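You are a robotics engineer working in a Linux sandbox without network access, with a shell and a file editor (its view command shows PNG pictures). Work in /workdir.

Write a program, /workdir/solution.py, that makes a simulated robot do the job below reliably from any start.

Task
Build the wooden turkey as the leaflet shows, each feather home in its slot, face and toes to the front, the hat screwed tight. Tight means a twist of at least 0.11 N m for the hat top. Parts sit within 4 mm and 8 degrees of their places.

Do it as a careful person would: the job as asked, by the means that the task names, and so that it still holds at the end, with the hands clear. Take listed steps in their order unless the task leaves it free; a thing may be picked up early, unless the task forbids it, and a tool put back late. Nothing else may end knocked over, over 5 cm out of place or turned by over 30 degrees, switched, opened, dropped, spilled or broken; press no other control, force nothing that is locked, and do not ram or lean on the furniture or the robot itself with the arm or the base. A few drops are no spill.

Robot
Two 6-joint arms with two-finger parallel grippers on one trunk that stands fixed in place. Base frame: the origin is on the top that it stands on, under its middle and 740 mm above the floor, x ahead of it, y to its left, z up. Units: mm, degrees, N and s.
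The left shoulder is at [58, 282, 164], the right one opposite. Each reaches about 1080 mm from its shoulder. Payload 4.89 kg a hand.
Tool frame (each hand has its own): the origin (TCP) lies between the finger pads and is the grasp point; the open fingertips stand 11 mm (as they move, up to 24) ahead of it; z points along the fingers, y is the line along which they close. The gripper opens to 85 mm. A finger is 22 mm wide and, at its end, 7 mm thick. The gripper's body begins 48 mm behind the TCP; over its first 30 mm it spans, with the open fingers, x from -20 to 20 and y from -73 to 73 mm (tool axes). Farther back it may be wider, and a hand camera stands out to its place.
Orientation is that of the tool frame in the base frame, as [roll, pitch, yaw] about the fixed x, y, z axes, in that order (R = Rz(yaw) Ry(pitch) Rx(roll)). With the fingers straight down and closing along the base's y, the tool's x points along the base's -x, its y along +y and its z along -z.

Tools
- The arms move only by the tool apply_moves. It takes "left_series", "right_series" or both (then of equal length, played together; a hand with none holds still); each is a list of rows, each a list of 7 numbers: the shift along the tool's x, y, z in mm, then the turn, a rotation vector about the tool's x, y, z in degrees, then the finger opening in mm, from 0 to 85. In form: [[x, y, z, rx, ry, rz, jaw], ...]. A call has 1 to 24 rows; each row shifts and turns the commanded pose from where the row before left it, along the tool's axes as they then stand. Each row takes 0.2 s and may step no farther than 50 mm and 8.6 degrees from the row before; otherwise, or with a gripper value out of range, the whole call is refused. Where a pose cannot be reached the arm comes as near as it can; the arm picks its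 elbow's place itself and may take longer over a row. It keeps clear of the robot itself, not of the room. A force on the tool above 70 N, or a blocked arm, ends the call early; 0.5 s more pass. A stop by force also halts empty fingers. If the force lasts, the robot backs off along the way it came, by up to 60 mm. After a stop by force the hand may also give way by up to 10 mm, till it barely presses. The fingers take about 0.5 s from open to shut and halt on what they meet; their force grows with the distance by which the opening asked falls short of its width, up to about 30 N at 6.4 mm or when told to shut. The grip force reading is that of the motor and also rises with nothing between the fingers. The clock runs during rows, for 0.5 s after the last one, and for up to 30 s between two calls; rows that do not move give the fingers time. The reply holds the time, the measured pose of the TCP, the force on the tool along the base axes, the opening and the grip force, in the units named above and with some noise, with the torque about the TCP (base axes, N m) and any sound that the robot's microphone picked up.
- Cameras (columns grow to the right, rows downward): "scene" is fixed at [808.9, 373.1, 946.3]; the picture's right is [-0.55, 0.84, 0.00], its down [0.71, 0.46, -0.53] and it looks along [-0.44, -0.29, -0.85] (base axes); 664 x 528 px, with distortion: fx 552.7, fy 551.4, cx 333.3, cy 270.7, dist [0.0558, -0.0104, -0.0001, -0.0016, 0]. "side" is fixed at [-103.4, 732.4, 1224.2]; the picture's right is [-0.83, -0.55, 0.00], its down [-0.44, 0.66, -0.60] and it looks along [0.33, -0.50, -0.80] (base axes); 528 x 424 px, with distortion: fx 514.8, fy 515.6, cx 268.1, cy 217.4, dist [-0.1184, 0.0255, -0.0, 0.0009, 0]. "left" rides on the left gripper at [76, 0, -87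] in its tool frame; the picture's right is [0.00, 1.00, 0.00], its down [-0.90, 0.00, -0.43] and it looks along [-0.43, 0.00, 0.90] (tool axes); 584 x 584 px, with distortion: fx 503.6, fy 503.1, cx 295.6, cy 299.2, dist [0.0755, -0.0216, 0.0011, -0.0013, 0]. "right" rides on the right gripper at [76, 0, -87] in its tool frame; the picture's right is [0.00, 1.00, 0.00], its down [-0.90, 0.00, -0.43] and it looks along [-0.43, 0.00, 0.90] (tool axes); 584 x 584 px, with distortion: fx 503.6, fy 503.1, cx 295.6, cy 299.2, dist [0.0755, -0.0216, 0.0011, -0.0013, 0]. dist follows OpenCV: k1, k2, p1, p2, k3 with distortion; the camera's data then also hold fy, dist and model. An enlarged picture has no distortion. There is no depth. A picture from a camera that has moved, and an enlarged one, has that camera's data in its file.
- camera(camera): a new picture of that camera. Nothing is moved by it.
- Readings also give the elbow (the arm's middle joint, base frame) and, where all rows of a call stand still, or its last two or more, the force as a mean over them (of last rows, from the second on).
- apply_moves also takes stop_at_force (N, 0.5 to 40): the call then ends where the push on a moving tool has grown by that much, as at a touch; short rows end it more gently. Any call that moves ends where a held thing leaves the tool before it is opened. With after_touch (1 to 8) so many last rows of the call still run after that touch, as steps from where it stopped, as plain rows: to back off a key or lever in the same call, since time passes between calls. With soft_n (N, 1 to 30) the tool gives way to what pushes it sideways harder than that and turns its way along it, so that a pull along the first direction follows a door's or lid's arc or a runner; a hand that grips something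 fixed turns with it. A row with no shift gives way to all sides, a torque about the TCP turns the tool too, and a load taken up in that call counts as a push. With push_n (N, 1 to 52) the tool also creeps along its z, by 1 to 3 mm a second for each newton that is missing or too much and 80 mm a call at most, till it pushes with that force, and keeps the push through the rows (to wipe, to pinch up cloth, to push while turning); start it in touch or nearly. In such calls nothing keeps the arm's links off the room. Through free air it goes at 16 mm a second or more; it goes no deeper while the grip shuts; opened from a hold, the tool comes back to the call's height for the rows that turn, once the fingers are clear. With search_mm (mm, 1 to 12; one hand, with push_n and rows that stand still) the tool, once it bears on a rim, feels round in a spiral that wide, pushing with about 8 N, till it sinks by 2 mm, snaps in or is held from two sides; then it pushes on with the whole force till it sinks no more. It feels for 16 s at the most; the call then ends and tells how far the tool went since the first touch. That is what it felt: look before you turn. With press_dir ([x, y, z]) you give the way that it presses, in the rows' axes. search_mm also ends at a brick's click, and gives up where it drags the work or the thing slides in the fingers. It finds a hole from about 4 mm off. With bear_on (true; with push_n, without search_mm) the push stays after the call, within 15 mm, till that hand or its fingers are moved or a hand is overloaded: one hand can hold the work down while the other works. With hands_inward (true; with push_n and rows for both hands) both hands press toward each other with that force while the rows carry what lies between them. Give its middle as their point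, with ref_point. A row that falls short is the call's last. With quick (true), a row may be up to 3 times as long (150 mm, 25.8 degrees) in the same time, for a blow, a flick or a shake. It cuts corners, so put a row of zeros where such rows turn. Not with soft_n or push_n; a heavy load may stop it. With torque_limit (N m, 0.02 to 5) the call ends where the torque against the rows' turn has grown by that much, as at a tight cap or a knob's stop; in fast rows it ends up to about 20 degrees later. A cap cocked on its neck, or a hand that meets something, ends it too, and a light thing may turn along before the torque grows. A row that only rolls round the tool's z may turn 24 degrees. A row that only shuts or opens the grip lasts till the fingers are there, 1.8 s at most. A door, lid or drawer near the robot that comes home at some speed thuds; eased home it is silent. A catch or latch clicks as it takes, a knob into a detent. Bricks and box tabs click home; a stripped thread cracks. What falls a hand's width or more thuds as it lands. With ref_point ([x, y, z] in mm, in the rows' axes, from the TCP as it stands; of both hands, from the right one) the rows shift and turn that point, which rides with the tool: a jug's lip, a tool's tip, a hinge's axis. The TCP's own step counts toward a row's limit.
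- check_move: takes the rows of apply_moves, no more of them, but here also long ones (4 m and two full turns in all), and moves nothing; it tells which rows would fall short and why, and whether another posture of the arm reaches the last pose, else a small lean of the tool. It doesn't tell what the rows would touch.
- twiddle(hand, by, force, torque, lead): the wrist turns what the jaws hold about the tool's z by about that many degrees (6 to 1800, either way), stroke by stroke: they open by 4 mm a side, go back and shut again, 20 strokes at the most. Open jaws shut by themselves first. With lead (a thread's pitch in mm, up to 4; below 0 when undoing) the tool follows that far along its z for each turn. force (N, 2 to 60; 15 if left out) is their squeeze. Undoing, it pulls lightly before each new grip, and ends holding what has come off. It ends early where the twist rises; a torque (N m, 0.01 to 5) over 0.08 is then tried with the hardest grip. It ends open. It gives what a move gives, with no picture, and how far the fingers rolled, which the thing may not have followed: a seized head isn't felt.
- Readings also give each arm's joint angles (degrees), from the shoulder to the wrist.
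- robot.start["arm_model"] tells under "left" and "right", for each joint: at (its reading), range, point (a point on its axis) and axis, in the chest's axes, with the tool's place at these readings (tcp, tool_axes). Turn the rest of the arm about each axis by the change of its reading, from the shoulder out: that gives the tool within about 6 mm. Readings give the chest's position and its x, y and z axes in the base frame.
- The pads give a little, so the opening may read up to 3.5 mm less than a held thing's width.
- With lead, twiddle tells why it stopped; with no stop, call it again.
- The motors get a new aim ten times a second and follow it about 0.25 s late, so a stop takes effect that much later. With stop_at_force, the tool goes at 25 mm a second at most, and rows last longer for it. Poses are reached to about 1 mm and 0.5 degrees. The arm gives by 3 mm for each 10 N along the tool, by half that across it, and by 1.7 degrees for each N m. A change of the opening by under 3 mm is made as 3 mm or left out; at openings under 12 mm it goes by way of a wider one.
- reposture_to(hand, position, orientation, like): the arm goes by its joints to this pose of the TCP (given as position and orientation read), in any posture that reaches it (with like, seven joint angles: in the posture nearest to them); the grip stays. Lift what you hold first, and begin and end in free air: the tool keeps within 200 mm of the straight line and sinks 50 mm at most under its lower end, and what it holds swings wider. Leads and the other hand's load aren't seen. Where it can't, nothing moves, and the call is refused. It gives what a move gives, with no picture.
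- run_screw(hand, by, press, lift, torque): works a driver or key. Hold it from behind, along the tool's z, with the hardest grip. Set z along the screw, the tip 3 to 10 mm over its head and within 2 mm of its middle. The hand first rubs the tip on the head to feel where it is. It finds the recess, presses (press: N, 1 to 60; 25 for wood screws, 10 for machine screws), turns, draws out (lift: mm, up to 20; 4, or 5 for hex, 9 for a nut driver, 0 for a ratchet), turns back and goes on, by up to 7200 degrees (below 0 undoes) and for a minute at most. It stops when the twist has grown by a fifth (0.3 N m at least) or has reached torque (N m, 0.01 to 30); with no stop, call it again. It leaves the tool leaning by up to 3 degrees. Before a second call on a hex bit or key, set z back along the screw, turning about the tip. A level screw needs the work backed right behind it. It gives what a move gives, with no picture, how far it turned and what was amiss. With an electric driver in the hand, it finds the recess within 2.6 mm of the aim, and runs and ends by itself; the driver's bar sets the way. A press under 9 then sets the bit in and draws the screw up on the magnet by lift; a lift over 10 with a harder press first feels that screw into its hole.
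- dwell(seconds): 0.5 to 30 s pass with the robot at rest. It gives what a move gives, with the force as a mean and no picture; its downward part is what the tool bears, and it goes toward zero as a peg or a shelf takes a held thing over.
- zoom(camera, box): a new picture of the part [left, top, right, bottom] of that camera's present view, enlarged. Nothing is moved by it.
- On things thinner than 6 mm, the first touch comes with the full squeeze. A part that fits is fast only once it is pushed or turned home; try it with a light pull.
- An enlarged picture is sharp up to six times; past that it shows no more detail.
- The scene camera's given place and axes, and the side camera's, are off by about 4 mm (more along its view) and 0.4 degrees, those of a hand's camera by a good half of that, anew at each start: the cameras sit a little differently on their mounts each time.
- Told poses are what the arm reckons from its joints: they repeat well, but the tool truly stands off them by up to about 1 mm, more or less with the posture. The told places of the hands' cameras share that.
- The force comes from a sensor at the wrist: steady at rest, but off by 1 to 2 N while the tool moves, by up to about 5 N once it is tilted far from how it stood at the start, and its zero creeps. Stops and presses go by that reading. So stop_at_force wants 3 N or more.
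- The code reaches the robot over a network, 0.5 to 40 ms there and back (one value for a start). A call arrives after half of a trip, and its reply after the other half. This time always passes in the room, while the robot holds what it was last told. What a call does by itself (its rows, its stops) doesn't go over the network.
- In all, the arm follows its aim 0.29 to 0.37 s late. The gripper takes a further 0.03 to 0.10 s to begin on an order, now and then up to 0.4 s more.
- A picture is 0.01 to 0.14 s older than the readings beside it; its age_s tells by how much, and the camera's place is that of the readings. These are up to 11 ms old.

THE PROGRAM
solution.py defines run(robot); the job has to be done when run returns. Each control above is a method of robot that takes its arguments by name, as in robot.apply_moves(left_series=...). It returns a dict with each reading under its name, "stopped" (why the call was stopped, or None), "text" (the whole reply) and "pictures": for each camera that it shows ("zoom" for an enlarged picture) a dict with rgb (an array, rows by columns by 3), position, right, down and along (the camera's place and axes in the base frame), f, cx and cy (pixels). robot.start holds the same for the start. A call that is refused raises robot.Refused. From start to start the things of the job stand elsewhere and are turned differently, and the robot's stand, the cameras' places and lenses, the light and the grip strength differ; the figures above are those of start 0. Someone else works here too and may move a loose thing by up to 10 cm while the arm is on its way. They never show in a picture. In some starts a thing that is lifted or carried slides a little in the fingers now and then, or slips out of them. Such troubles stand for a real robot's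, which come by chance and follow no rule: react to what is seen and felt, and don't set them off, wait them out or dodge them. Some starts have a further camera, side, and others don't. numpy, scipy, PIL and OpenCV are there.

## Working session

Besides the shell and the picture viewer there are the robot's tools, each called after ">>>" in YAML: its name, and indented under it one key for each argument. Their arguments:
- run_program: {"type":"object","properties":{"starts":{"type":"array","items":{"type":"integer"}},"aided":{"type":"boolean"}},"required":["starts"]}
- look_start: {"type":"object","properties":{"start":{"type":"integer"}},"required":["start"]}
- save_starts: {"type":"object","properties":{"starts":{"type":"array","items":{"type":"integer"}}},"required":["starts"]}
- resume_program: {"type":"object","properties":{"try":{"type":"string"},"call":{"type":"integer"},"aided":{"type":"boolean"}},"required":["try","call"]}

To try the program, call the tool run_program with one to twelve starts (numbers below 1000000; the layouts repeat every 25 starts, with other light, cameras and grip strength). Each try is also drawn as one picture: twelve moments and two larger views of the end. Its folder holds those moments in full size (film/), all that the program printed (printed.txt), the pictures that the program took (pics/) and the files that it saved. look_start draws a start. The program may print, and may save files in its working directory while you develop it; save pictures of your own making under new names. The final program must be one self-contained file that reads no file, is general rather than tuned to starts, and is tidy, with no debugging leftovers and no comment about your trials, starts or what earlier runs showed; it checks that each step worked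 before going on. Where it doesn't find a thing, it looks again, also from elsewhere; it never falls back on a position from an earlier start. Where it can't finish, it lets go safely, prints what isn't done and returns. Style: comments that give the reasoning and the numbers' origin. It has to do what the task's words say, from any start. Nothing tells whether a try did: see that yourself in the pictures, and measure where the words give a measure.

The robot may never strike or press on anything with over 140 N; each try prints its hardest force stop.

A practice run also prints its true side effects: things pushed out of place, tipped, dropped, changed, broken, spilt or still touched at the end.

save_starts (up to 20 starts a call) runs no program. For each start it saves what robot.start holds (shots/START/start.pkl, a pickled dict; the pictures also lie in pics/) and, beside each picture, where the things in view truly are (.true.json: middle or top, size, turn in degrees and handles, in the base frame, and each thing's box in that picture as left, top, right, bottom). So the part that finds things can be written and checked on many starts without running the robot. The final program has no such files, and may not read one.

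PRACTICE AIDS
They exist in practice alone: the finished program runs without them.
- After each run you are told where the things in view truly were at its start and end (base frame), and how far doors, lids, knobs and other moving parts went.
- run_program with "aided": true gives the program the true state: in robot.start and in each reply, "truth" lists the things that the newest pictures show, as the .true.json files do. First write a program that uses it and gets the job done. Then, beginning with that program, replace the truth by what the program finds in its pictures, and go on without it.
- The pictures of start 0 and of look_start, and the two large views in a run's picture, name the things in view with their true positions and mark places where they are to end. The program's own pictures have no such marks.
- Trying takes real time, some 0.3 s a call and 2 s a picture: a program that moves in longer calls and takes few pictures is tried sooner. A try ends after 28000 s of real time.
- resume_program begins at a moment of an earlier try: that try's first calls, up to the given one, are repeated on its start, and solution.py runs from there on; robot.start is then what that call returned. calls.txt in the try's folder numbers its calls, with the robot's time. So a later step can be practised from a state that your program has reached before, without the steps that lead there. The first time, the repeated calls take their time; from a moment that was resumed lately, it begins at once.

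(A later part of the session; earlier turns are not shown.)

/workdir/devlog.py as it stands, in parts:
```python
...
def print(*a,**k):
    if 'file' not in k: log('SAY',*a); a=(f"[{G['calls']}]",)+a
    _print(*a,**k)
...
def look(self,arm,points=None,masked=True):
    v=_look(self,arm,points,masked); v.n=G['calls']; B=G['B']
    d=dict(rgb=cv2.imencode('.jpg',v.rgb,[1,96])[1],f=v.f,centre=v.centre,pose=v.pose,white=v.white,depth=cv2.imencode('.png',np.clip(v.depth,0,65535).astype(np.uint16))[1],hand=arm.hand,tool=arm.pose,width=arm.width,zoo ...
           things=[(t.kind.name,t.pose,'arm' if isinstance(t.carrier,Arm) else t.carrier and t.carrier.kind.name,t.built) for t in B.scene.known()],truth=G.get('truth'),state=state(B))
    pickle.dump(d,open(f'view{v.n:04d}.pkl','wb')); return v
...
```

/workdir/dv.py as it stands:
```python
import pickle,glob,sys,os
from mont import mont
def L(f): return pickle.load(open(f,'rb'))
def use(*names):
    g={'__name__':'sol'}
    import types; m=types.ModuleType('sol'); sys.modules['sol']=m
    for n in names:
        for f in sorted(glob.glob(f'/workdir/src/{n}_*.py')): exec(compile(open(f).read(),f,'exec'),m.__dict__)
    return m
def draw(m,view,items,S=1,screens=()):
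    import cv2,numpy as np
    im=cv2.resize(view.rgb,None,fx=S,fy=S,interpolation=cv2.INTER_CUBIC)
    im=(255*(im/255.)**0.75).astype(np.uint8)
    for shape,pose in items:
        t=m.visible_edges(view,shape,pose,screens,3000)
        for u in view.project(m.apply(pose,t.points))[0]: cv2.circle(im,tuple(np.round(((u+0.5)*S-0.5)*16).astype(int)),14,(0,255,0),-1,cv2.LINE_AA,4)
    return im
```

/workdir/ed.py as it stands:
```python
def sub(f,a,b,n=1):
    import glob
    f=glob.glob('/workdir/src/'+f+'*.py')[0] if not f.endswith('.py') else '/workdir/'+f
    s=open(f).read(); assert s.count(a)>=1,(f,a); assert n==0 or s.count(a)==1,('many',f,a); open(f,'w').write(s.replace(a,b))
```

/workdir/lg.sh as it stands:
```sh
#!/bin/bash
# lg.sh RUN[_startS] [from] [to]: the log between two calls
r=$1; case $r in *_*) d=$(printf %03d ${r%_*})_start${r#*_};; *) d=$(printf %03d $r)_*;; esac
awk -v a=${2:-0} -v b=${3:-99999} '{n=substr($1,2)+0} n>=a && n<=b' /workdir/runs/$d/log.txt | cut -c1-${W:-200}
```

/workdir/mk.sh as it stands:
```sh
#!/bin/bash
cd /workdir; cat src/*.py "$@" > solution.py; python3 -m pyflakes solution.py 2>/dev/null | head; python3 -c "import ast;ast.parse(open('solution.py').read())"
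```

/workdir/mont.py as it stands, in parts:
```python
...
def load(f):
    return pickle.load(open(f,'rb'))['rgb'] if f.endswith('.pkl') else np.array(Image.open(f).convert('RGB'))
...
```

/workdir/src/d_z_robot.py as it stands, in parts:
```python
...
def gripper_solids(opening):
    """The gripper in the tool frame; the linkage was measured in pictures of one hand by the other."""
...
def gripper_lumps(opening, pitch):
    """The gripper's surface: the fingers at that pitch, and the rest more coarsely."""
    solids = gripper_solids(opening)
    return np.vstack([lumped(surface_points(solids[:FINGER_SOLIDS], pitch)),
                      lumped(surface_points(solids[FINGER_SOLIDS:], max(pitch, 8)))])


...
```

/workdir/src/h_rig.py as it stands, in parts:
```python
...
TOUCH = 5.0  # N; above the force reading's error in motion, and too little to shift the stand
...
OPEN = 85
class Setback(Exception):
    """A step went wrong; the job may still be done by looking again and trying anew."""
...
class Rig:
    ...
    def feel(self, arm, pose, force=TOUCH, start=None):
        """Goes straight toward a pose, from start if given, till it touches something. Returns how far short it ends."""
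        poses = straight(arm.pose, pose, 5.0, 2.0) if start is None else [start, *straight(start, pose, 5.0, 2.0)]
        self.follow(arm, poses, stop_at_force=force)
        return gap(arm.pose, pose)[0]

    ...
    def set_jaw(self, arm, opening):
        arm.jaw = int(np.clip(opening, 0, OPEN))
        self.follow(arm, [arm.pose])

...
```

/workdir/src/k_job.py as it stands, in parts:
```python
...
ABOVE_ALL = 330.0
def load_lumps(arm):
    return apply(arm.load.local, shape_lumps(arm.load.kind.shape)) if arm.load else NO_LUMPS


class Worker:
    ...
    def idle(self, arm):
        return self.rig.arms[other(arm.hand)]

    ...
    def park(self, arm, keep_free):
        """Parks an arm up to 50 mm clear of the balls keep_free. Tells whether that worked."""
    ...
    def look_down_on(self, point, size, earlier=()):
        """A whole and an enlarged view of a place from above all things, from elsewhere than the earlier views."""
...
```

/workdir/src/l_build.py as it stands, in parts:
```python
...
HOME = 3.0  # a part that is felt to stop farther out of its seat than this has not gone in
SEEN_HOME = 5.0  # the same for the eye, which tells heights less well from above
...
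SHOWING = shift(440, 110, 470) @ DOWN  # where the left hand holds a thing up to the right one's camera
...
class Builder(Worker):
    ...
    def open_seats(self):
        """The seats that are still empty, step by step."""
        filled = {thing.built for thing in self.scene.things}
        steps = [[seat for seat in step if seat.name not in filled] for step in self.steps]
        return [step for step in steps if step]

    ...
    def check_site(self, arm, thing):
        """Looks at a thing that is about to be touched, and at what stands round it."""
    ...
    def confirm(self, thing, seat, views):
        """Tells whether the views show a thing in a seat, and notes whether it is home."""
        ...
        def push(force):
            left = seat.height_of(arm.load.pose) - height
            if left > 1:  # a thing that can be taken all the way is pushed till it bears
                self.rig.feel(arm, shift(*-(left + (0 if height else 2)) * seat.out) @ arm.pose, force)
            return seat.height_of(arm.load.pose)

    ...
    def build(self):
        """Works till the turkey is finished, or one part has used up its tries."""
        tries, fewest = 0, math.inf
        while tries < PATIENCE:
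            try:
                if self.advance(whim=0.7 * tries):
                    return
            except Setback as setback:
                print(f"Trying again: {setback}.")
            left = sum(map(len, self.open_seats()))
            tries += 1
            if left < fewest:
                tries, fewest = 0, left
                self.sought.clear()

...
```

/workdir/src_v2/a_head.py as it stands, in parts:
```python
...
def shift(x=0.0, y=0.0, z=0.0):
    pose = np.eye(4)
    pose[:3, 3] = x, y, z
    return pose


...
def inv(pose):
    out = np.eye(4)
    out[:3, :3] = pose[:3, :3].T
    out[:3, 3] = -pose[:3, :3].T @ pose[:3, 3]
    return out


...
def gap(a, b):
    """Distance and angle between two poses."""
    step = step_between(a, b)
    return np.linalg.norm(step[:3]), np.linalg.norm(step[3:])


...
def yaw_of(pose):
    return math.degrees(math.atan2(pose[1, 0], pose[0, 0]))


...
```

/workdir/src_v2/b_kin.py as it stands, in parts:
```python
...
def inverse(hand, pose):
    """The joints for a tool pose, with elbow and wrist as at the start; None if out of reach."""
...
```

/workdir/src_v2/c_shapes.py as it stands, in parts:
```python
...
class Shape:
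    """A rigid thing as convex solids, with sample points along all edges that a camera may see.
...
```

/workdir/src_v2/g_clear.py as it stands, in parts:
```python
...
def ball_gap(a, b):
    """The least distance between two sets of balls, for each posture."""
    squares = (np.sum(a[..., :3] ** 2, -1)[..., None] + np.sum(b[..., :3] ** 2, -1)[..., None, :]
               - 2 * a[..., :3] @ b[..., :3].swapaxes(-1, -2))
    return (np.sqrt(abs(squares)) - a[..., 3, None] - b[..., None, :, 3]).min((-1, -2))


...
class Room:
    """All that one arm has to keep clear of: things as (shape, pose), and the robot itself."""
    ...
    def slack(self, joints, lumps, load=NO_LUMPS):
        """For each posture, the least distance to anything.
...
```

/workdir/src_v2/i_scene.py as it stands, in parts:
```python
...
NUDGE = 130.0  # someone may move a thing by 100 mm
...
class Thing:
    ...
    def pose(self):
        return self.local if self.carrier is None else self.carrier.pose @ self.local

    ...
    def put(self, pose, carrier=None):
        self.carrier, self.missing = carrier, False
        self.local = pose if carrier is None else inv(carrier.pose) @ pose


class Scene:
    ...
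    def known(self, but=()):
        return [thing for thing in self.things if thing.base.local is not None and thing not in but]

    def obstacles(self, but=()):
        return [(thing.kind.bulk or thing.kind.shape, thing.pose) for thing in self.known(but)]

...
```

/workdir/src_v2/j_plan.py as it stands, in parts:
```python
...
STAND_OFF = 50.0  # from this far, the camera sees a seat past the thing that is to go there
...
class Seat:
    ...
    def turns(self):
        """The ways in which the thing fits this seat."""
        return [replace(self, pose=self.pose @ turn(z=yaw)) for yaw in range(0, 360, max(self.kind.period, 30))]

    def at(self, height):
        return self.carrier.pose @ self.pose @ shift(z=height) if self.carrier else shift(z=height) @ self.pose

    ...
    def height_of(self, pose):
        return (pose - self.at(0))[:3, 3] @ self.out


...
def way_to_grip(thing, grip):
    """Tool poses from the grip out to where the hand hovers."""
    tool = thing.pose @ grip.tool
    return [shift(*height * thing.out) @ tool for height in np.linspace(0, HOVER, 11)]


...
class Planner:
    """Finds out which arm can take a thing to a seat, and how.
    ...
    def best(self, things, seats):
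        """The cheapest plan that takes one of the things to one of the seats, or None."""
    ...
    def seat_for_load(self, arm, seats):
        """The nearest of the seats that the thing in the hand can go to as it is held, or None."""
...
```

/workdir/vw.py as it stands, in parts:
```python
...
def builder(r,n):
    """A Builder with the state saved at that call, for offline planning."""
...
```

```bash
cd /workdir && for r in 021_start0 022_start2 022_start6; do echo == $r; grep -h "SAY\|sink" runs/$r/log.txt | cut -c1-110 | sed 's/Trying again: //; s/ feather//' | awk '{$2="";print}' | tr '\n' ';' | cut -c1-3000; echo; done
```

```text
== 021_start0
[41  sink long red in slot 1 to 0: 21.8;[41  SAY the long red did not go in.;[54  sink long red in slot 7 to 0: -0.5;[74  sink long red in slot 1 to 0: 1.8;[93  sink long orange in slot 2 to 0: 20.7;[93  SAY the long orange did not go in.;[105  sink long orange in slot 2 to 0: -0.8;[125  sink long orange in slot 6 to 0: 0.4;[144  sink long yellow in slot 3 to 0: 0.5;[163  sink long yellow in slot 5 to 0: 0.8;[182  sink long green in slot 4 to 0: 0.9;[202  sink short purple in slot 1 to 0: 0.2;[222  sink short purple in slot 6 to 0: 0.2;[242  sink short cream in slot 2 to 0: 0.3;[262  sink short cream in slot 5 to 0: 0.8;[281  sink short cream in slot 5 to 0: 30.0;[281  SAY the short cream did not go in.;[294  sink short cream in slot 5 to 0: -0.5;[313  sink short blue in slot 3 to 0: 0.8;[333  sink short blue in slot 4 to 0: 0.8;[353  sink feet to 79: 78.2;[376  sink body to 40: 30.1;[396  sink wings to 12: 8.1;[418  sink collar to 0: 1.5;[439  sink head to 4: 4.2;[460  sink brim to 0: 2.2;[480  sink hat to 0: 8.6;[515  SAY The turkey is built and its hat is tight.;

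== 022_start2
[41  sink long red in slot 1 to 0: -1.9;[61  sink long red in slot 1 to 0: 1.9;[80  sink long red in slot 7 to 0: -1.2;[100  sink long orange in slot 2 to 0: -2.1;[119  sink long orange in slot 6 to 0: 0.7;[138  sink long yellow in slot 3 to 0: -1.9;[158  sink long yellow in slot 3 to 0: 3.7;[158  SAY the long yellow did not go in.;[172  sink long yellow in slot 5 to 0: -2.2;[192  sink long yellow in slot 3 to 0: 0.8;[211  sink long green in slot 4 to 0: 0.4;[231  sink short purple in slot 1 to 0: 21.5;[231  SAY the short purple did not go in.;[243  sink short purple in slot 6 to 0: -1.9;[262  sink short purple in slot 1 to 0: -0.9;[281  sink short cream in slot 2 to 0: -0.2;[300  sink short cream in slot 5 to 0: -1.9;[319  sink short blue in slot 3 to 0: 0.5;[339  sink short blue in slot 4 to 0: -2.0;[359  sink feet to 75: 72.9;[380  sink body to 48: 49.3;[401  sink wings to 12: 6.4;[418  SAY the collar has shifted in the fingers.;[430  sink collar to 0: -1.8;[444  SAY the collar has shifted in the fingers.;[457  sink collar to 0: 42.2;[457  SAY the collar did not go in.;[470  sink collar to 0: 35.6;[490  sink collar to 0: 42.5;[490  SAY the collar did not go in.;[502  sink collar to 4: 55.7;[502  SAY the collar did not go in.;[514  sink collar to 0: -0.6;[529  SAY the collar has shifted in the fingers.;[543  sink collar to 0: 0.8;[564  sink head to 0: 1.4;[584  sink brim to 0: 0.8;[596  SAY the right arm did not get through: stopped in row 7 (right hand): the held thing;[600  SAY there is no way yet to mount the hat.;[600  SAY there is no way yet to mount the hat.;[600  SAY there is no way yet to mount the hat.;[600  SAY there is no way yet to mount the hat.;[600  SAY there is no way yet to mount the hat.;[600  SAY there is no way yet to mount the hat.;[600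  SAY there is no way yet to mount the hat.;[600  SAY there is no way yet to mount the hat.;[600  SAY there is no way yet to mount the hat.;[600  SAY there is no way yet to mount the hat.;[600  SAY there is no way yet to mount the hat.;[600  SAY there is no way yet to mount the hat.;[600  SAY there is no way yet to mount the hat.;[602  SAY Not done: hat.;

== 022_start6
[46  sink long red in slot 1 to 0: 22.1;[46  SAY the long red did not go in.;[59  sink long red in slot 1 to 0: -0.3;[79  sink long red in slot 7 to 0: 0.5;[98  sink long orange in slot 2 to 0: -1.2;[118  sink long orange in slot 6 to 0: -0.3;[138  sink long yellow in slot 3 to 0: 1.3;[157  sink long yellow in slot 5 to 0: 0.2;[176  sink long green in slot 4 to 0: 22.3;[176  SAY the long green did not go in.;[188  sink long green in slot 4 to 0: -0.8;[208  sink short purple in slot 1 to 0: 23.2;[208  SAY the short purple did not go in.;[222  sink short purple in slot 6 to 0: -0.8;[242  sink short purple in slot 1 to 0: 0.7;[261  sink short cream in slot 2 to 0: 0.8;[281  sink short cream in slot 5 to 0: 1.2;[302  sink short blue in slot 3 to 0: 2.4;[321  sink short blue in slot 4 to 0: 0.1;[332  SAY the right arm did not get through: stopped in row 7 (right hand): the held thing;[373  sink feet to 79: 78.5;[380  SAY the body has been moved.;[397  sink body to 52: 47.9;[418  sink wings to 8: 7.9;[437  sink collar to 0: -0.1;[458  sink head to 0: 23.5;[478  sink brim to 0: 0.6;[497  sink hat to 0: 7.8;[532  SAY The turkey is built and its hat is tight.;
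```

```bash
cd /workdir && ./lg.sh 22_6 330 352; ./lg.sh 22_2 595 602 | head -20; ./lg.sh 22_4 250 275 | head -40; ls runs/022_start4/ | grep -v "^view\|^state"; tail -30 runs/022_start4/printed.txt | cut -c1-200
```

```text
[330 412s]   feel short 0.4 F [ 0.3  0.6 -2.2]
[331 414s]   jaw 0 -> 56.8 twist before 0.06
[332 416s]   ! apply_moves stopped in row 7 (right hand): the held thing left the tool
[332 416s] SAY Trying again: the right arm did not get through: stopped in row 7 (right hand): the held thing left the tool; the commanded pose is now the measured one.
[333 417s] LOOK FOR feet
[336 419s]  search feet 0.00  views 2
[336 419s]   follow feet False 0.01 n470 s0.00 [0. 0. 0.]
[336 419s]  search feet 0.00  views 2
[595 813s]   jaw 0 -> 31.6 twist before 0.02
[596 816s]   ! apply_moves heard: thud | stopped in row 7 (right hand): the held thing left the tool
[596 816s] SAY Trying again: the right arm did not get through: stopped in row 7 (right hand): the held thing left the tool; the commanded pose is now the measured one.
[597 816s] LOOK FOR hat
[600 819s]  search hat 0.36 (441,-539,16;-119 up0.00) views 2
[600 819s]   follow hat True 0.38 n176 s0.33 [-18.2  -0.   -0. ]
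[600 819s]   looked: missing False (440,-539,16;-120 up0.00)
[600 819s] SAY Trying again: there is no way yet to mount the hat.
[600 819s] SAY Trying again: there is no way yet to mount the hat.
[600 819s] SAY Trying again: there is no way yet to mount the hat.
[600 819s] SAY Trying again: there is no way yet to mount the hat.
[600 819s] SAY Trying again: there is no way yet to mount the hat.
[600 819s] SAY Trying again: there is no way yet to mount the hat.
[600 819s] SAY Trying again: there is no way yet to mount the hat.
[600 819s] SAY Trying again: there is no way yet to mount the hat.
[600 819s] SAY Trying again: there is no way yet to mount the hat.
[600 819s] SAY Trying again: there is no way yet to mount the hat.
[600 819s] SAY Trying again: there is no way yet to mount the hat.
[600 819s] SAY Trying again: there is no way yet to mount the hat.
[600 819s] SAY Trying again: there is no way yet to mount the hat.
[250 387s]   follow long rack True 0.65 n253 s0.53 [-9.7 -4.2 -0.3]
[251 387s]   sight thing 0.48 n118 [-1.3 -0.4  0.  -0.6 -0.1 -0.9] tip 2.1
[251 387s]   sight other 0.65 n268 [-0.2 -0.   1.6  0.   0.2  0.1] tip 1.6
[253 389s]   follow long rack True 0.70 n218 s0.57 [ 0.5 -0.  -0. ]
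[254 389s]   sight thing 0.49 n119 [-0.7  0.3  0.  -0.1  0.  -0.3] tip 0.9
[254 389s]   sight other 0.57 n277 [-0.3 -0.1  1.6  0.   0.2  0.1] tip 1.7
[256 392s]   feel short 19.4 F [-0.3 -0.4  0.5]
[256 392s]   sink None to 0: 17.7
[256 392s] SAY Trying again: the long orange feather did not go in.
[258 396s]   ! apply_moves heard: thud | stopped in row 12 (right hand): the held thing left the tool
[258 396s] SAY Trying again: the right arm did not get through: stopped in row 12 (right hand): the held thing left the tool; the commanded pose is now the measured one.
[258 396s] LOOK FOR long orange feather
[261 399s]  search long orange feather 0.19 (346,-174,4;-161 up0.00) views 2
[261 399s]   follow long orange feather False 0.02 n265 s0.00 [0. 0. 0.]
[261 399s]  search long orange feather 0.34 (276,-320,4;68 up0.00) views 2
[261 399s]   looked: missing False (276,-320,4;68 up0.00)
[261 399s] PICK long yellow feather left (314,77,8;-104) for long yellow feather in slot 3 grip cost 0.0 w 8 open 28 cpu 54
[263 404s]   follow long rack True 0.72 n274 s0.59 [ 4.2  2.  -0.1]
[263 404s]   in seat long yellow feather 0.63 n74 [ 0.   0.3 -0.3  0.2 -0.3  0.2]
[265 406s]   follow long rack True 0.75 n244 s0.60 [-0.3  0.  -0. ]
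[266 408s]   feel short 0.9 F [ 0.8 -0.3  0.6]
[267 409s]   jaw 0 -> 8.1 twist before -0.00
[268 411s]   way right None 1.2s
[268 411s]   way right None 1.1s
[268 411s]   way right None 1.2s
[271 422s]   follow stand True 0.67 n323 s0.54 [-6.4 -2.  -0.2]
[272 422s]   sight thing 0.58 n152 [-0.7  0.1  0.   0.5 -0.1 -0.1] tip 1.3
[272 422s]   sight other 0.70 n651 [ 0.1 -0.1 -0.3  0.2  0.   0.1] tip 0.4
[274 424s]   follow stand True 0.71 n323 s0.58 [-0.1  0.2 -0.1]
[275 424s]   sight thing 0.65 n148 [-0.9  0.  -0.  -0.2 -0.1  0.2] tip 1.1
[275 424s]   sight other 0.72 n610 [-0.  -0.  -0.3  0.2  0.1  0.1] tip 0.3
calls.txt
film
film.png
log.txt
pics
printed.txt
solution.py
[44] Trying again: the long red feather did not go in.
[119] Trying again: the long orange feather did not go in.
[133] Trying again: the long orange feather did not go in.
[147] Trying again: the long orange feather did not go in.
[161] Trying again: the long orange feather did not go in.
[188] Trying again: the long orange feather has shifted in the fingers.
[200] Trying again: the long orange feather did not go in.
[212] Trying again: the long orange feather did not go in.
[219] Trying again: the stand has been moved.
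[229] Trying again: the long orange feather did not go in.
[242] Trying again: the long orange feather did not go in.
[256] Trying again: the long orange feather did not go in.
[258] Trying again: the right arm did not get through: stopped in row 12 (right hand): the held thing left the tool; the commanded pose is now the measured one.
[277] Trying again: the long yellow feather did not go in.
[296] Not done: long orange feather in slot 6, long yellow feather in slot 3, long yellow feather in slot 5, long green feather in slot 4, short purple feather in slot 1, short purple feather in slot 
```

```bash
cd /workdir && cat > e1.py <<'E'
from ed import sub
sub('k_','''                if (ball_gap(idle.balls, needed) > 40 and idle.pose[2, 3] > ABOVE_ALL) or self.park(idle, needed):
                    break
''','''                is_clear = attempt == 0 and ball_gap(idle.balls, needed) > 40 and idle.pose[2, 3] > ABOVE_ALL
                if is_clear or self.park(idle, needed):
                    break
''')
sub('l_','''            thing.missing = True
        if arm.way_out:''','''            thing.missing = True
            self.sought.discard(thing)
            self.rig.set_jaw(arm, OPEN)
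        if arm.way_out:''')
sub('l_','''        fingers = Shape(gripper_solids(arm.opening)[:4])
''','''        if gap(arm.pose, flip @ SHOWING @ flip)[0] > 20:
            raise Setback("the arms were in each other's way")
        fingers = Shape(gripper_solids(arm.opening)[:4])
''')
sub('l_','''        def push(force):
            left = seat.height_of(arm.load.pose) - height
            if left > 1:  # a thing that can be taken all the way is pushed till it bears
                self.rig.feel(arm, shift(*-(left + (0 if height else 2)) * seat.out) @ arm.pose, force)
            return seat.height_of(arm.load.pose)

        out = push(TOUCH)
''','''        def push(force, start=None):
            left = seat.height_of(arm.load.pose) - height
            if left > 1:  # a thing that can be taken all the way is pushed till it bears
                goal = shift(*-(left + (0 if height else 4)) * seat.out) @ (arm.pose if start is None else start)
                self.rig.feel(arm, goal, force, start)
            return seat.height_of(arm.load.pose)

        out = push(TOUCH, seat.at(seat.height_of(arm.load.pose)) @ inv(arm.load.local))
''')
sub('l_','''    def confirm(self, thing, seat, views):
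        """Tells whether the views show a thing in a seat, and notes whether it is home."""''','''    def confirm(self, thing, seat, views, within=HOME):
        """Tells whether the views show a thing in a seat, and notes whether it is home, within so many mm."""''')
sub('l_','''            thing.put(seat.at(0 if height < SEEN_HOME else height), seat.carrier)
            thing.built = seat.name if height < SEEN_HOME and (thing.built or not seat.screwed) else None
''','''            thing.put(seat.at(0 if height < within else height), seat.carrier)
            thing.built = seat.name if height < within and (thing.built or not seat.screwed) else None
''')
sub('l_','''            self.confirm(thing, seat, self.check_site(arm, thing) + [rig.look(arm, thing.corners)])
''','''            # Seen from the end, heights tell badly. What was felt to go home need only still be there;
            # what seems to sit high gets another look from the side.
            views = self.check_site(arm, thing) + [rig.look(arm, thing.corners)]
            self.confirm(thing, seat, views, 3 * HOME if abs(out) < HOME else HOME)
            thing.missing = seat.height_of(thing.pose) > 1 or thing.missing
''')
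sub('l_','''SEEN_HOME = 5.0  # the same for the eye, which tells heights less well from above
''','')
sub('l_','''HOME = 3.0  # a part that is felt to stop farther out of its seat than this has not gone in''','''HOME = 3.3  # a part that stops farther out of its seat than this has not gone in; 4 mm are allowed''')
sub('l_','''            if not self.confirm(hat, seat, views):''','''            if not self.confirm(hat, seat, views, 1.5 * HOME):''')
sub('l_','''(fit.match < 0.35 or gap''','''(fit.match < 0.25 or gap''')
sub('k_','''    def look_down_on(self, point, size, earlier=()):
        """A whole and an enlarged view of a place from above all things, from elsewhere than the earlier views."""''','''    def look_down_on(self, point, size, earlier=(), best_lean=0):
        """A whole and an enlarged view of a place from above all things, from elsewhere than the earlier views."""''')
sub('k_','''range(0, 360, 30), (5, 20, 35)):''','''range(0, 360, 30), (5, 20, 35, 48)):''')
sub('k_','''.sum() + lean / 50
''','''.sum() + abs(lean - best_lean) / 20
''')
sub('l_','''            views = self.look_down_on(thing.middle, shape.radius + NUDGE / 2)
''','''            views = self.look_down_on(thing.middle, shape.radius + NUDGE / 2, best_lean=45 if thing.carrier else 0)
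''')
E
python3 e1.py && ./mk.sh devlog.py
```

```text
(no output)
```

>>> run_program:
  starts: [4,5,7,8,9,10]

```text
start 4: the program ran to its end; ended at 388 s after 254 calls; force stops 0; side effects: none; picture: runs/025_start4/film.png
truly, at the start (base frame, mm): turkey stand middle [225.0, -118.0, 81.0], turned -170.0 degrees; red feather middle [248.0, 60.0, 75.0], turned -104.0 degrees; orange feather middle [288.0, 223.0, 75.0], turned -104.0 degrees; yellow feather middle [330.0, 126.0, 75.0], turned -104.0 degrees; green feather middle [261.0, 114.0, 75.0], turned -104.0 degrees; yellow feather middle [316.0, 72.0, 75.0], turned -104.0 degrees; orange feather middle [275.0, 168.0, 75.0], turned -104.0 degrees; red feather middle [343.0, 180.0, 75.0], turned -104.0 degrees; purple feather middle [311.0, -344.0, 51.0], turned -83.0 degrees; cream feather middle [244.0, -328.0, 51.0], turned -83.0 degrees; blue feather middle [305.0, -296.0, 51.0], turned -83.0 degrees; blue feather middle [238.0, -280.0, 51.0], turned -83.0 degrees; cream feather middle [317.0, -391.0, 51.0], turned -83.0 degrees; purple feather middle [250.0, -376.0, 51.0], turned -83.0 degrees; orange feet middle [482.0, -29.0, 5.0], turned -105.0 degrees; turkey body middle [386.0, -536.0, 28.0], turned 106.0 degrees
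truly, at the end (base frame, mm): turkey stand middle [226.0, -119.0, 81.0], turned -171.0 degrees; red feather middle [143.0, -197.0, 87.0], turned 9.0 degrees; orange feather middle [168.0, -192.0, 113.0], turned -171.0 degrees; yellow feather middle [200.0, -188.0, 129.0], turned -171.0 degrees; green feather middle [236.0, -181.0, 136.0], turned -171.0 degrees; yellow feather middle [273.0, -176.0, 129.0], turned -171.0 degrees; orange feather middle [305.0, -172.0, 113.0], turned -171.0 degrees; red feather middle [330.0, -166.0, 87.0], turned -171.0 degrees; purple feather middle [296.0, -135.0, 84.0], turned 9.0 degrees; cream feather middle [244.0, -328.0, 51.0], turned -83.0 degrees; blue feather middle [305.0, -296.0, 51.0], turned -83.0 degrees; blue feather middle [238.0, -280.0, 51.0], turned -83.0 degrees; cream feather middle [317.0, -391.0, 51.0], turned -83.0 degrees; purple feather middle [250.0, -376.0, 51.0], turned -83.0 degrees; orange feet middle [482.0, -29.0, 5.0], turned -105.0 degrees; turkey body middle [386.0, -536.0, 28.0], turned 106.0 degrees
[37] Trying again: the long red feather did not go in.
[92] Trying again: the long orange feather did not go in.
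[213] Trying again: the right arm finds no free way.
[216] Trying again: the right arm finds no free way.
[219] Trying again: the right arm finds no free way.
[222] Trying again: the right arm finds no free way.
[225] Trying again: the right arm finds no free way.
[228] Trying again: the right arm finds no free way.
[231] Trying again: the right arm finds no free way.
[234] Trying again: the right arm finds no free way.
[237] Trying again: the right arm finds no free way.
[240] Trying again: the right arm finds no free way.
[243] Trying again: the right arm finds no free way.
[246] Trying again: the right arm finds no free way.
[249] Trying again: the right arm finds no free way.
[252] Trying again: the right arm finds no free way.
[254] Not done: short purple feather in slot 6, short cream feather in slot 2, short cream feather in slot 5, short blue feather in slot 3, short blue feather in slot 4, feet, body, wings, collar, head, brim, hat.

start 5: the program ran to its end; ended at 450 s after 294 calls; force stops 0; side effects: none; picture: runs/025_start5/film.png
truly, at the start (base frame, mm): turkey stand middle [168.0, 63.0, 81.0], turned -92.0 degrees; red feather middle [261.0, 248.0, 75.0], turned -104.0 degrees; orange feather middle [302.0, 411.0, 75.0], turned -104.0 degrees; yellow feather middle [344.0, 314.0, 75.0], turned -104.0 degrees; green feather middle [275.0, 302.0, 75.0], turned -104.0 degrees; yellow feather middle [330.0, 259.0, 75.0], turned -104.0 degrees; orange feather middle [288.0, 356.0, 75.0], turned -104.0 degrees; red feather middle [357.0, 368.0, 75.0], turned -104.0 degrees; purple feather middle [370.0, -241.0, 51.0], turned -93.0 degrees; cream feather middle [307.0, -214.0, 51.0], turned -93.0 degrees; blue feather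 middle [373.0, -193.0, 51.0], turned -93.0 degrees; blue feather middle [310.0, -166.0, 51.0], turned -93.0 degrees; cream feather middle [368.0, -289.0, 51.0], turned -93.0 degrees; purple feather middle [305.0, -262.0, 51.0], turned -93.0 degrees; orange feet middle [101.0, -156.0, 5.0], turned 35.0 degrees; turkey body middle [233.0, -108.0, 28.0], turned -101.0 degrees
truly, at the end (base frame, mm): turkey stand middle [169.0, 63.0, 81.0], turned -91.0 degrees; red feather middle [230.0, -32.0, 87.0], turned 89.0 degrees; orange feather middle [233.0, -7.0, 113.0], turned 89.0 degrees; yellow feather middle [233.0, 25.0, 129.0], turned -91.0 degrees; green feather middle [233.0, 62.0, 136.0], turned -91.0 degrees; yellow feather middle [234.0, 99.0, 129.0], turned -91.0 degrees; orange feather middle [234.0, 131.0, 113.0], turned -91.0 degrees; red feather middle [234.0, 157.0, 87.0], turned -91.0 degrees; purple feather middle [195.0, -3.0, 84.0], turned -91.0 degrees; cream feather middle [197.0, 105.0, 102.0], turned -91.0 degrees; blue feather middle [196.0, 47.0, 111.0], turned -91.0 degrees; blue feather middle [197.0, 78.0, 111.0], turned 89.0 degrees; cream feather middle [195.0, 20.0, 102.0], turned -91.0 degrees; purple feather middle [305.0, -262.0, 51.0], turned -93.0 degrees; orange feet middle [101.0, -156.0, 5.0], turned 35.0 degrees; turkey body middle [233.0, -108.0, 28.0], turned -101.0 degrees
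[60] Trying again: the long red feather did not go in.
[255] Trying again: the short blue feather did not go in.
[292] Trying again: there is no way yet to mount the short purple feather in slot 1.
[292] Trying again: there is no way yet to mount the short purple feather in slot 1.
[292] Trying again: there is no way yet to mount the short purple feather in slot 1.
[292] Trying again: there is no way yet to mount the short purple feather in slot 1.
[292] Trying again: there is no way yet to mount the short purple feather in slot 1.
[292] Trying again: there is no way yet to mount the short purple feather in slot 1.
[292] Trying again: there is no way yet to mount the short purple feather in slot 1.
[292] Trying again: there is no way yet to mount the short purple feather in slot 1.
[292] Trying again: there is no way yet to mount the short purple feather in slot 1.
[292] Trying again: there is no way yet to mount the short purple feather in slot 1.
[292] Trying again: there is no way yet to mount the short purple feather in slot 1.
[292] Trying again: there is no way yet to mount the short purple feather in slot 1.
[292] Trying again: there is no way yet to mount the short purple feather in slot 1.
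[292] Trying again: there is no way yet to mount the short purple feather in slot 1.
[294] Not done: short purple feather in slot 1, feet, body, wings, collar, head, brim, hat.

start 7: the program ran to its end; ended at 948 s after 537 calls; force stops 0; side effects: none; picture: runs/025_start7/film.png
truly, at the start (base frame, mm): turkey stand middle [383.0, 145.0, 81.0], turned -95.0 degrees; red feather middle [286.0, 352.0, 75.0], turned -58.0 degrees; orange feather middle [197.0, 495.0, 75.0], turned -58.0 degrees; yellow feather middle [296.0, 457.0, 75.0], turned -58.0 degrees; green feather middle [256.0, 399.0, 75.0], turned -58.0 degrees; yellow feather middle [325.0, 409.0, 75.0], turned -58.0 degrees; orange feather middle [227.0, 447.0, 75.0], turned -58.0 degrees; red feather middle [266.0, 505.0, 75.0], turned -58.0 degrees; purple feather middle [241.0, -106.0, 51.0], turned -103.0 degrees; cream feather middle [184.0, -69.0, 51.0], turned -103.0 degrees; blue feather middle [252.0, -59.0, 51.0], turned -103.0 degrees; blue feather middle [195.0, -22.0, 51.0], turned -103.0 degrees; cream feather middle [230.0, -153.0, 51.0], turned -103.0 degrees; purple feather middle [173.0, -115.0, 51.0], turned -103.0 degrees; orange feet middle [174.0, 97.0, 5.0], turned 91.0 degrees; turkey body middle [300.0, -230.0, 28.0], turned 171.0 degrees
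truly, at the end (base frame, mm): turkey stand middle [382.0, 146.0, 81.0], turned -95.0 degrees; red feather middle [453.0, 234.0, 87.0], turned -95.0 degrees; orange feather middle [439.0, 70.0, 113.0], turned 85.0 degrees; yellow feather middle [449.0, 177.0, 129.0], turned -95.0 degrees; green feather middle [444.0, 140.0, 136.0], turned 85.0 degrees; yellow feather middle [442.0, 102.0, 129.0], turned 84.0 degrees; orange feather middle [452.0, 208.0, 113.0], turned -95.0 degrees; red feather middle [435.0, 46.0, 87.0], turned 85.0 degrees; purple feather middle [415.0, 209.0, 84.0], turned 85.0 degrees; cream feather middle [412.0, 186.0, 102.0], turned -95.0 degrees; blue feather middle [410.0, 158.0, 111.0], turned -95.0 degrees; blue feather middle [407.0, 128.0, 111.0], turned -95.0 degrees; cream feather middle [404.0, 101.0, 102.0], turned -95.0 degrees; purple feather middle [402.0, 78.0, 84.0], turned -95.0 degrees; orange feet middle [325.0, 151.0, 25.0], turned -95.0 degrees; turkey body middle [339.0, 150.0, 58.0], turned 174.0 degrees
[154] Trying again: the long yellow feather did not go in.
[225] Trying again: the short purple feather did not go in.
[238] Trying again: the short purple feather did not go in.
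[441] Trying again: the head is not where it was.
[537] The turkey is built and its hat is tight.

start 8: the program ran to its end; ended at 443 s after 307 calls; force stops 0; side effects: none; picture: runs/025_start8/film.png
truly, at the start (base frame, mm): turkey stand middle [231.0, -34.0, 81.0], turned -171.0 degrees; red feather middle [333.0, 168.0, 75.0], turned -115.0 degrees; orange feather middle [404.0, 320.0, 75.0], turned -115.0 degrees; yellow feather middle [426.0, 217.0, 75.0], turned -115.0 degrees; green feather middle [357.0, 219.0, 75.0], turned -115.0 degrees; yellow feather middle [403.0, 166.0, 75.0], turned -115.0 degrees; orange feather middle [380.0, 270.0, 75.0], turned -115.0 degrees; red feather middle [450.0, 268.0, 75.0], turned -115.0 degrees; purple feather middle [342.0, -306.0, 51.0], turned -62.0 degrees; cream feather middle [274.0, -315.0, 51.0], turned -62.0 degrees; blue feather middle [319.0, -263.0, 51.0], turned -62.0 degrees; blue feather middle [251.0, -272.0, 51.0], turned -62.0 degrees; cream feather middle [365.0, -348.0, 51.0], turned -62.0 degrees; purple feather middle [297.0, -357.0, 51.0], turned -62.0 degrees; orange feet middle [156.0, -214.0, 5.0], turned 171.0 degrees; turkey body middle [429.0, -102.0, 28.0], turned 170.0 degrees
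truly, at the end (base frame, mm): turkey stand middle [232.0, -35.0, 81.0], turned -171.0 degrees; red feather middle [148.0, -111.0, 87.0], turned 9.0 degrees; orange feather middle [173.0, -108.0, 113.0], turned -171.0 degrees; yellow feather middle [205.0, -103.0, 129.0], turned -171.0 degrees; green feather middle [241.0, -97.0, 136.0], turned -171.0 degrees; yellow feather middle [278.0, -91.0, 129.0], turned -171.0 degrees; orange feather middle [310.0, -88.0, 113.0], turned -171.0 degrees; red feather middle [335.0, -82.0, 87.0], turned -171.0 degrees; purple feather middle [301.0, -51.0, 84.0], turned 9.0 degrees; cream feather middle [278.0, -55.0, 102.0], turned 9.0 degrees; blue feather middle [251.0, -59.0, 111.0], turned 9.0 degrees; blue feather middle [221.0, -64.0, 111.0], turned 9.0 degrees; cream feather middle [194.0, -68.0, 102.0], turned -171.0 degrees; purple feather middle [297.0, -357.0, 51.0], turned -62.0 degrees; orange feet middle [156.0, -214.0, 5.0], turned 171.0 degrees; turkey body middle [429.0, -102.0, 28.0], turned 170.0 degrees
[41] Trying again: the long red feather did not go in.
[213] Trying again: the short cream feather did not go in.
[248] Trying again: the short cream feather did not go in.
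[305] Trying again: there is no way yet to mount the short purple feather in slot 6.
[305] Trying again: there is no way yet to mount the short purple feather in slot 6.
[305] Trying again: there is no way yet to mount the short purple feather in slot 6.
[305] Trying again: there is no way yet to mount the short purple feather in slot 6.
[305] Trying again: there is no way yet to mount the short purple feather in slot 6.
[305] Trying again: there is no way yet to mount the short purple feather in slot 6.
[305] Trying again: there is no way yet to mount the short purple feather in slot 6.
[305] Trying again: there is no way yet to mount the short purple feather in slot 6.
[305] Trying again: there is no way yet to mount the short purple feather in slot 6.
[305] Trying again: there is no way yet to mount the short purple feather in slot 6.
[305] Trying again: there is no way yet to mount the short purple feather in slot 6.
[305] Trying again: there is no way yet to mount the short purple feather in slot 6.
[305] Trying again: there is no way yet to mount the short purple feather in slot 6.
[305] Trying again: there is no way yet to mount the short purple feather in slot 6.
[307] Not done: short purple feather in slot 6, feet, body, wings, collar, head, brim, hat.

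start 9: the program ran to its end; ended at 512 s after 298 calls; force stops 0; side effects: none; picture: runs/025_start9/film.png
truly, at the start (base frame, mm): turkey stand middle [267.0, 78.0, 81.0], turned -85.0 degrees; red feather middle [419.0, 232.0, 75.0], turned -86.0 degrees; orange feather middle [409.0, 400.0, 75.0], turned -86.0 degrees; yellow feather middle [478.0, 320.0, 75.0], turned -86.0 degrees; green feather middle [416.0, 288.0, 75.0], turned -86.0 degrees; yellow feather middle [482.0, 264.0, 75.0], turned -86.0 degrees; orange feather middle [412.0, 344.0, 75.0], turned -86.0 degrees; red feather middle [474.0, 376.0, 75.0], turned -86.0 degrees; purple feather middle [378.0, -244.0, 51.0], turned -96.0 degrees; cream feather middle [317.0, -214.0, 51.0], turned -96.0 degrees; blue feather middle [383.0, -196.0, 51.0], turned -96.0 degrees; blue feather middle [322.0, -166.0, 51.0], turned -96.0 degrees; cream feather middle [373.0, -292.0, 51.0], turned -96.0 degrees; purple feather middle [312.0, -261.0, 51.0], turned -96.0 degrees; orange feet middle [439.0, 4.0, 5.0], turned 92.0 degrees; turkey body middle [209.0, -167.0, 28.0], turned -95.0 degrees
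truly, at the end (base frame, mm): turkey stand middle [268.0, 77.0, 81.0], turned -85.0 degrees; red feather middle [339.0, -11.0, 87.0], turned -85.0 degrees; orange feather middle [336.0, 14.0, 113.0], turned -85.0 degrees; yellow feather middle [333.0, 45.0, 129.0], turned -85.0 degrees; green feather middle [330.0, 83.0, 136.0], turned -85.0 degrees; yellow feather middle [327.0, 120.0, 129.0], turned -85.0 degrees; orange feather middle [324.0, 152.0, 113.0], turned -85.0 degrees; red feather middle [322.0, 177.0, 87.0], turned 95.0 degrees; purple feather middle [378.0, -244.0, 51.0], turned -91.0 degrees; cream feather middle [317.0, -214.0, 51.0], turned -96.0 degrees; blue feather middle [383.0, -197.0, 51.0], turned -96.0 degrees; blue feather middle [321.0, -166.0, 51.0], turned -96.0 degrees; cream feather middle [373.0, -292.0, 51.0], turned -101.0 degrees; purple feather middle [312.0, -262.0, 51.0], turned -96.0 degrees; orange feet middle [439.0, 4.0, 5.0], turned 92.0 degrees; turkey body middle [209.0, -167.0, 28.0], turned -95.0 degrees
[174] Trying again: the right arm finds no free way.
[178] Trying again: the right arm finds no free way.
[182] Trying again: the right arm finds no free way.
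[186] Trying again: the right arm finds no free way.
[210] Trying again: the right arm finds no free way.
[214] Trying again: the right arm finds no free way.
[218] Trying again: the right arm finds no free way.
[222] Trying again: the right arm finds no free way.
[230] Trying again: the short purple feather did not go in.
[259] Trying again: the right arm finds no free way.
[269] Trying again: the short purple feather did not go in.
[282] Trying again: the right arm did not get through: it fell short.
[298] Not done: short purple feather in slot 1, short purple feather in slot 6, short cream feather in slot 2, short cream feather in slot 5, short blue feather in slot 3, short blue feather in slot 4, feet, body, wings, collar, head, brim, hat.

start 10: the program ran to its end; ended at 646 s after 400 calls; force stops 0; side effects: turkey feet is still touched; picture: runs/025_start10/film.png
truly, at the start (base frame, mm): turkey stand middle [290.0, -30.0, 81.0], turned -90.0 degrees; red feather middle [334.0, 164.0, 75.0], turned -111.0 degrees; orange feather middle [394.0, 321.0, 75.0], turned -111.0 degrees; yellow feather middle [424.0, 219.0, 75.0], turned -111.0 degrees; green feather middle [354.0, 216.0, 75.0], turned -111.0 degrees; yellow feather middle [403.0, 167.0, 75.0], turned -111.0 degrees; orange feather middle [374.0, 268.0, 75.0], turned -111.0 degrees; red feather middle [444.0, 271.0, 75.0], turned -111.0 degrees; purple feather middle [403.0, -282.0, 51.0], turned -78.0 degrees; cream feather middle [336.0, -272.0, 51.0], turned -78.0 degrees; blue feather middle [394.0, -235.0, 51.0], turned -78.0 degrees; blue feather middle [326.0, -225.0, 51.0], turned -78.0 degrees; cream feather middle [413.0, -329.0, 51.0], turned -78.0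 degrees; purple feather middle [346.0, -319.0, 51.0], turned -78.0 degrees; orange feet middle [277.0, -454.0, 5.0], turned -89.0 degrees; turkey body middle [493.0, -24.0, 28.0], turned -10.0 degrees
truly, at the end (base frame, mm): turkey stand middle [266.0, -29.0, 81.0], turned -89.0 degrees; red feather middle [326.0, 66.0, 87.0], turned 91.0 degrees; orange feather middle [329.0, -97.0, 113.0], turned 91.0 degrees; yellow feather middle [328.0, -65.0, 129.0], turned -89.0 degrees; green feather middle [329.0, -28.0, 136.0], turned -89.0 degrees; yellow feather middle [328.0, 9.0, 129.0], turned -89.0 degrees; orange feather middle [327.0, 41.0, 113.0], turned -89.0 degrees; red feather middle [329.0, -123.0, 87.0], turned 91.0 degrees; purple feather middle [291.0, 37.0, 84.0], turned -89.0 degrees; cream feather middle [292.0, 14.0, 102.0], turned -89.0 degrees; blue feather middle [294.0, -44.0, 111.0], turned -89.0 degrees; blue feather middle [293.0, -13.0, 111.0], turned -89.0 degrees; cream feather middle [294.0, -71.0, 102.0], turned -89.0 degrees; purple feather middle [294.0, -95.0, 84.0], turned -89.0 degrees; orange feet middle [566.0, -252.0, 706.0], turned -177.0 degrees; turkey body middle [493.0, -24.0, 28.0], turned -10.0 degrees
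[307] Trying again: the fingers missed the feet.
[351] Trying again: there is no way yet to mount the feet.
[395] Trying again: there is no way yet to mount the feet.
[398] Trying again: there is no way yet to mount the feet.
[398] Trying again: there is no way yet to mount the feet.
[398] Trying again: there is no way yet to mount the feet.
[398] Trying again: there is no way yet to mount the feet.
[398] Trying again: there is no way yet to mount the feet.
[398] Trying again: there is no way yet to mount the feet.
[398] Trying again: there is no way yet to mount the feet.
[398] Trying again: there is no way yet to mount the feet.
[398] Trying again: there is no way yet to mount the feet.
[398] Trying again: there is no way yet to mount the feet.
[400] Not done: feet, body, wings, collar, head, brim, hat.
```

```bash
cd /workdir; ./lg.sh 25_4 200 219 | uniq -c -f2 | cut -c1-170; echo; ./lg.sh 25_9 165 182 | uniq -c -f2| cut -c1-170 | head -50
```

```text
      1 [200 292s]   sight thing 0.81 n123 [ 0.3  0.   0.   0.2  0.  -0. ] tip 0.4
      1 [202 294s]   follow stand True 0.77 n333 s0.62 [ 0.2 -0.2 -0.2]
      1 [203 294s]   sight thing 0.77 n123 [0.1 0.2 0.  0.  0.  0.1] tip 0.2
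      1 [205 298s]   feel short 4.8 F [-1.  -1.4  1.4]
      1 [205 298s]   sink short purple feather in slot 1 to 0: 0.8
      1 [206 299s]   jaw 14 -> 14.0 twist before 0.01
      1 [208 301s]   follow stand True 0.76 n327 s0.61 [-0.2  1.  -0.8]
      1 [209 301s]   in seat short purple feather 0.66 n111 [-0.3 -0.2 -1.2  0.6 -1.4 -0.6]
      1 [209 301s] PICK short purple feather right (250,-376,7;97) for short purple feather in slot 6 grip cost 3.3 w 28.0 open 40 cpu 40
      2 [210 306s]   way right None 0.9s
      1 [213 311s]   way right None 0.7s
      1 [213 311s] SAY Trying again: the right arm finds no free way.
      1 [213 311s] PICK short purple feather right (250,-376,7;97) for short purple feather in slot 6 grip cost 3.3 w 28.0 open 40 cpu 43
      3 [213 311s]   way right None 0.7s
      1 [216 317s] SAY Trying again: the right arm finds no free way.
      1 [216 317s] PICK short purple feather right (250,-376,7;97) for short purple feather in slot 6 grip cost 3.3 w 28.0 open 40 cpu 46
      3 [216 317s]   way right None 0.7s
      1 [219 322s] SAY Trying again: the right arm finds no free way.
      1 [219 322s] PICK short purple feather right (250,-376,7;97) for short purple feather in slot 6 grip cost 3.3 w 28.0 open 40 cpu 48
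      1 [219 322s]   way right None 0.7s

      1 [165 241s]  search short rack 0.39 (347,-229,-0;-96) views 1
      1 [165 241s]   follow short rack True 0.68 n45 s0.40 [ 0.7 -0.9 -0.1]
      1 [165 241s]   in seat short purple feather 0.49 n67 [ 0.   0.7  0.2  1.2  0.1 -0.2]
      1 [167 243s]  search short rack 0.40 (347,-229,-0;-96) views 1
      1 [167 243s]   follow short rack True 0.67 n27 s0.35 [ 0.1 -0.2  0.1]
      1 [168 246s]   feel short 1.5 F [1.5 0.2 0.2]
      1 [169 247s]   jaw 0 -> 28.8 twist before -0.02
      1 [171 254s]   way right None 2.4s
      1 [172 257s]   way right None 2.3s
      1 [174 265s]   way right None 2.0s
      1 [174 265s] SAY Trying again: the right arm finds no free way.
      1 [175 268s]   way right None 2.0s
      1 [176 271s]   way right None 2.1s
      1 [178 275s]   way right None 2.2s
      1 [178 275s] SAY Trying again: the right arm finds no free way.
      1 [179 279s]   way right None 2.1s
      2 [180 282s]   way right None 2.0s
      1 [182 286s] SAY Trying again: the right arm finds no free way.
```

```bash
cd /workdir && cat > t31.py <<'E'
from vw import *
import time
B=builder('25_4',213)
for a in B.arms: print(a.hand,a.joints,a.pose[:3,3],a.load and a.load.kind.name,a.jaw,a.width)
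step=B.open_seats()[0]
P=Planner(B.scene,B.arms)
seat=step[0]
parts=[t for t in B.scene.known() if t.kind is seat.kind and not t.built]
plan=P.best(parts,seat.turns()); arm=plan.arm
way=way_to_grip(plan.thing,plan.grip); g=inverse(arm.hand,way[-1]); print(seat.name,arm.hand,g,inverse(arm.hand,way[0]),way[0].round(2))
room=Room(arm.hand,B.scene.obstacles([]),B.idle(arm).joints)
lumps=np.vstack([gripper_lumps(14,10),gripper_lumps(40,10)])
print(room.slack(np.array([arm.joints,g]),lumps))
print(room.slack(np.linspace(arm.joints,g,40),lumps))
for t in B.scene.loose: print(t.kind.name,t.pose[:3,3],round(yaw_of(t.pose)))
print('----')
B=builder('25_9',174)
for a in B.arms: print(a.hand,a.joints,a.pose[:3,3],a.load and a.load.kind.name,a.jaw,a.width)
arm=B.arms[1]; step=B.open_seats()[0]; P=Planner(B.scene,B.arms)
seats=[w for s in step if s.kind is arm.load.kind for w in s.turns()]
seat=P.seat_for_load(arm,seats); pose=seat.at(seat.entry+STAND_OFF)@inv(arm.load.local); g=inverse('right',pose); print(seat.name,g,pose.round(2))
room=Room(arm.hand,B.scene.obstacles([arm.load]),B.idle(arm).joints); lumps=gripper_lumps(29,10)
print(room.slack(np.array([arm.joints,g]),lumps,load_lumps(arm)))
print(room.slack(np.linspace(arm.joints,g,40),lumps,load_lumps(arm)))
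for t in B.scene.loose: print(t.kind.name,t.pose[:3,3],round(yaw_of(t.pose)))
E
python3 t31.py
```

```text
left [-0.2 -5.3 55.5 90.5 89.6 -0.1] [555.4 286.1 717.7] None 14 14.0
right [  0.4 -24.8  74.9  90.   90.5   0.4] [ 413.5 -285.6  679.9] None 40 40.0
short purple feather in slot 6 right [-19.37 -37.98 134.74  83.23  96.55 -25.39] [-19.37 -31.89 147.92 102.5   96.55 -25.39] [[  -0.96   -0.12   -0.26  254.46]
 [  -0.11    0.99   -0.03 -375.61]
 [   0.26    0.     -0.97   95.73]
 [   0.      0.      0.      1.  ]]
[7.36 1.84]
[ 7.36  6.69  6.04  5.41  4.8   4.22  3.65  3.11  2.59  2.1   1.63  1.19  0.77  0.39  0.04 -0.27 -0.54 -0.78 -0.98 -1.14 -1.27 -1.35 -1.4  -1.41 -1.37 -1.31
 -1.2  -1.05 -0.87 -0.65 -0.39 -0.09  0.24  0.61  0.82  0.95  1.11  1.32  1.56  1.84]
stand [ 225.78 -119.68    0.  ] -171
long rack [298.42 132.32   0.  ] -104
short rack [ 277.38 -336.62    0.  ] 97
colour card [542.71 185.98  -1.  ] -3
leaflet [ 499.18 -441.16   -1.  ] 8
feet [493.68 -32.09   0.  ] -105
body [ 388.34 -534.7     0.  ] 15
wings [250.75 343.55   0.  ] 13
head [ 295.15 -549.04    0.  ] -118
brim [ 89.93 194.7    0.  ] 1
hat [ 155.86 -296.82    0.  ] -9
collar [412.88 184.28   0.  ] -18
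----
left [-99.7  -5.   55.1  90.1  90.5   0.2] [105.8 930.7 718.1] None 13 12.7
right [-0.3 -5.2 55.  89.9 89.8  0. ] [ 553.9 -287.7  719.3] short purple feather 0 28.8
short purple feather in slot 1 [  79.92   39.42   83.72  105.2   158.18 -119.89] [[  0.44   0.06   0.89 265.79]
 [  0.65  -0.7   -0.28 219.4 ]
 [  0.61   0.71  -0.35 161.71]
 [  0.     0.     0.     1.  ]]
[30.    2.17]
[30.   30.   30.   30.   30.   30.   30.   30.   30.   30.   30.   30.   30.   30.   30.   26.88 23.3  20.16 17.52 15.4  13.84 12.85 12.45 12.62 13.35 14.6
 16.33 18.49 21.03 23.9  22.1  19.6  17.15 14.77 12.46 10.22  7.06 -0.19  4.04  2.17]
stand [266.9   77.23   0.  ] -85
long rack [445.84 318.4    0.  ] -86
short rack [ 346.96 -229.47    0.  ] 84
colour card [546.6  365.21  -1.  ] 8
leaflet [ 506.95 -188.46   -1.  ] -4
feet [427.17   3.9    0.  ] 91
body [ 208.01 -168.23    0.  ] 89
wings [226.11 309.17   0.  ] 140
head [ 364.13 -388.74    0.  ] -116
brim [344.83 507.67   0.  ] -8
hat [ 193.8  -310.15    0.  ] 27
collar [301.61 421.41   0.  ] -16
```

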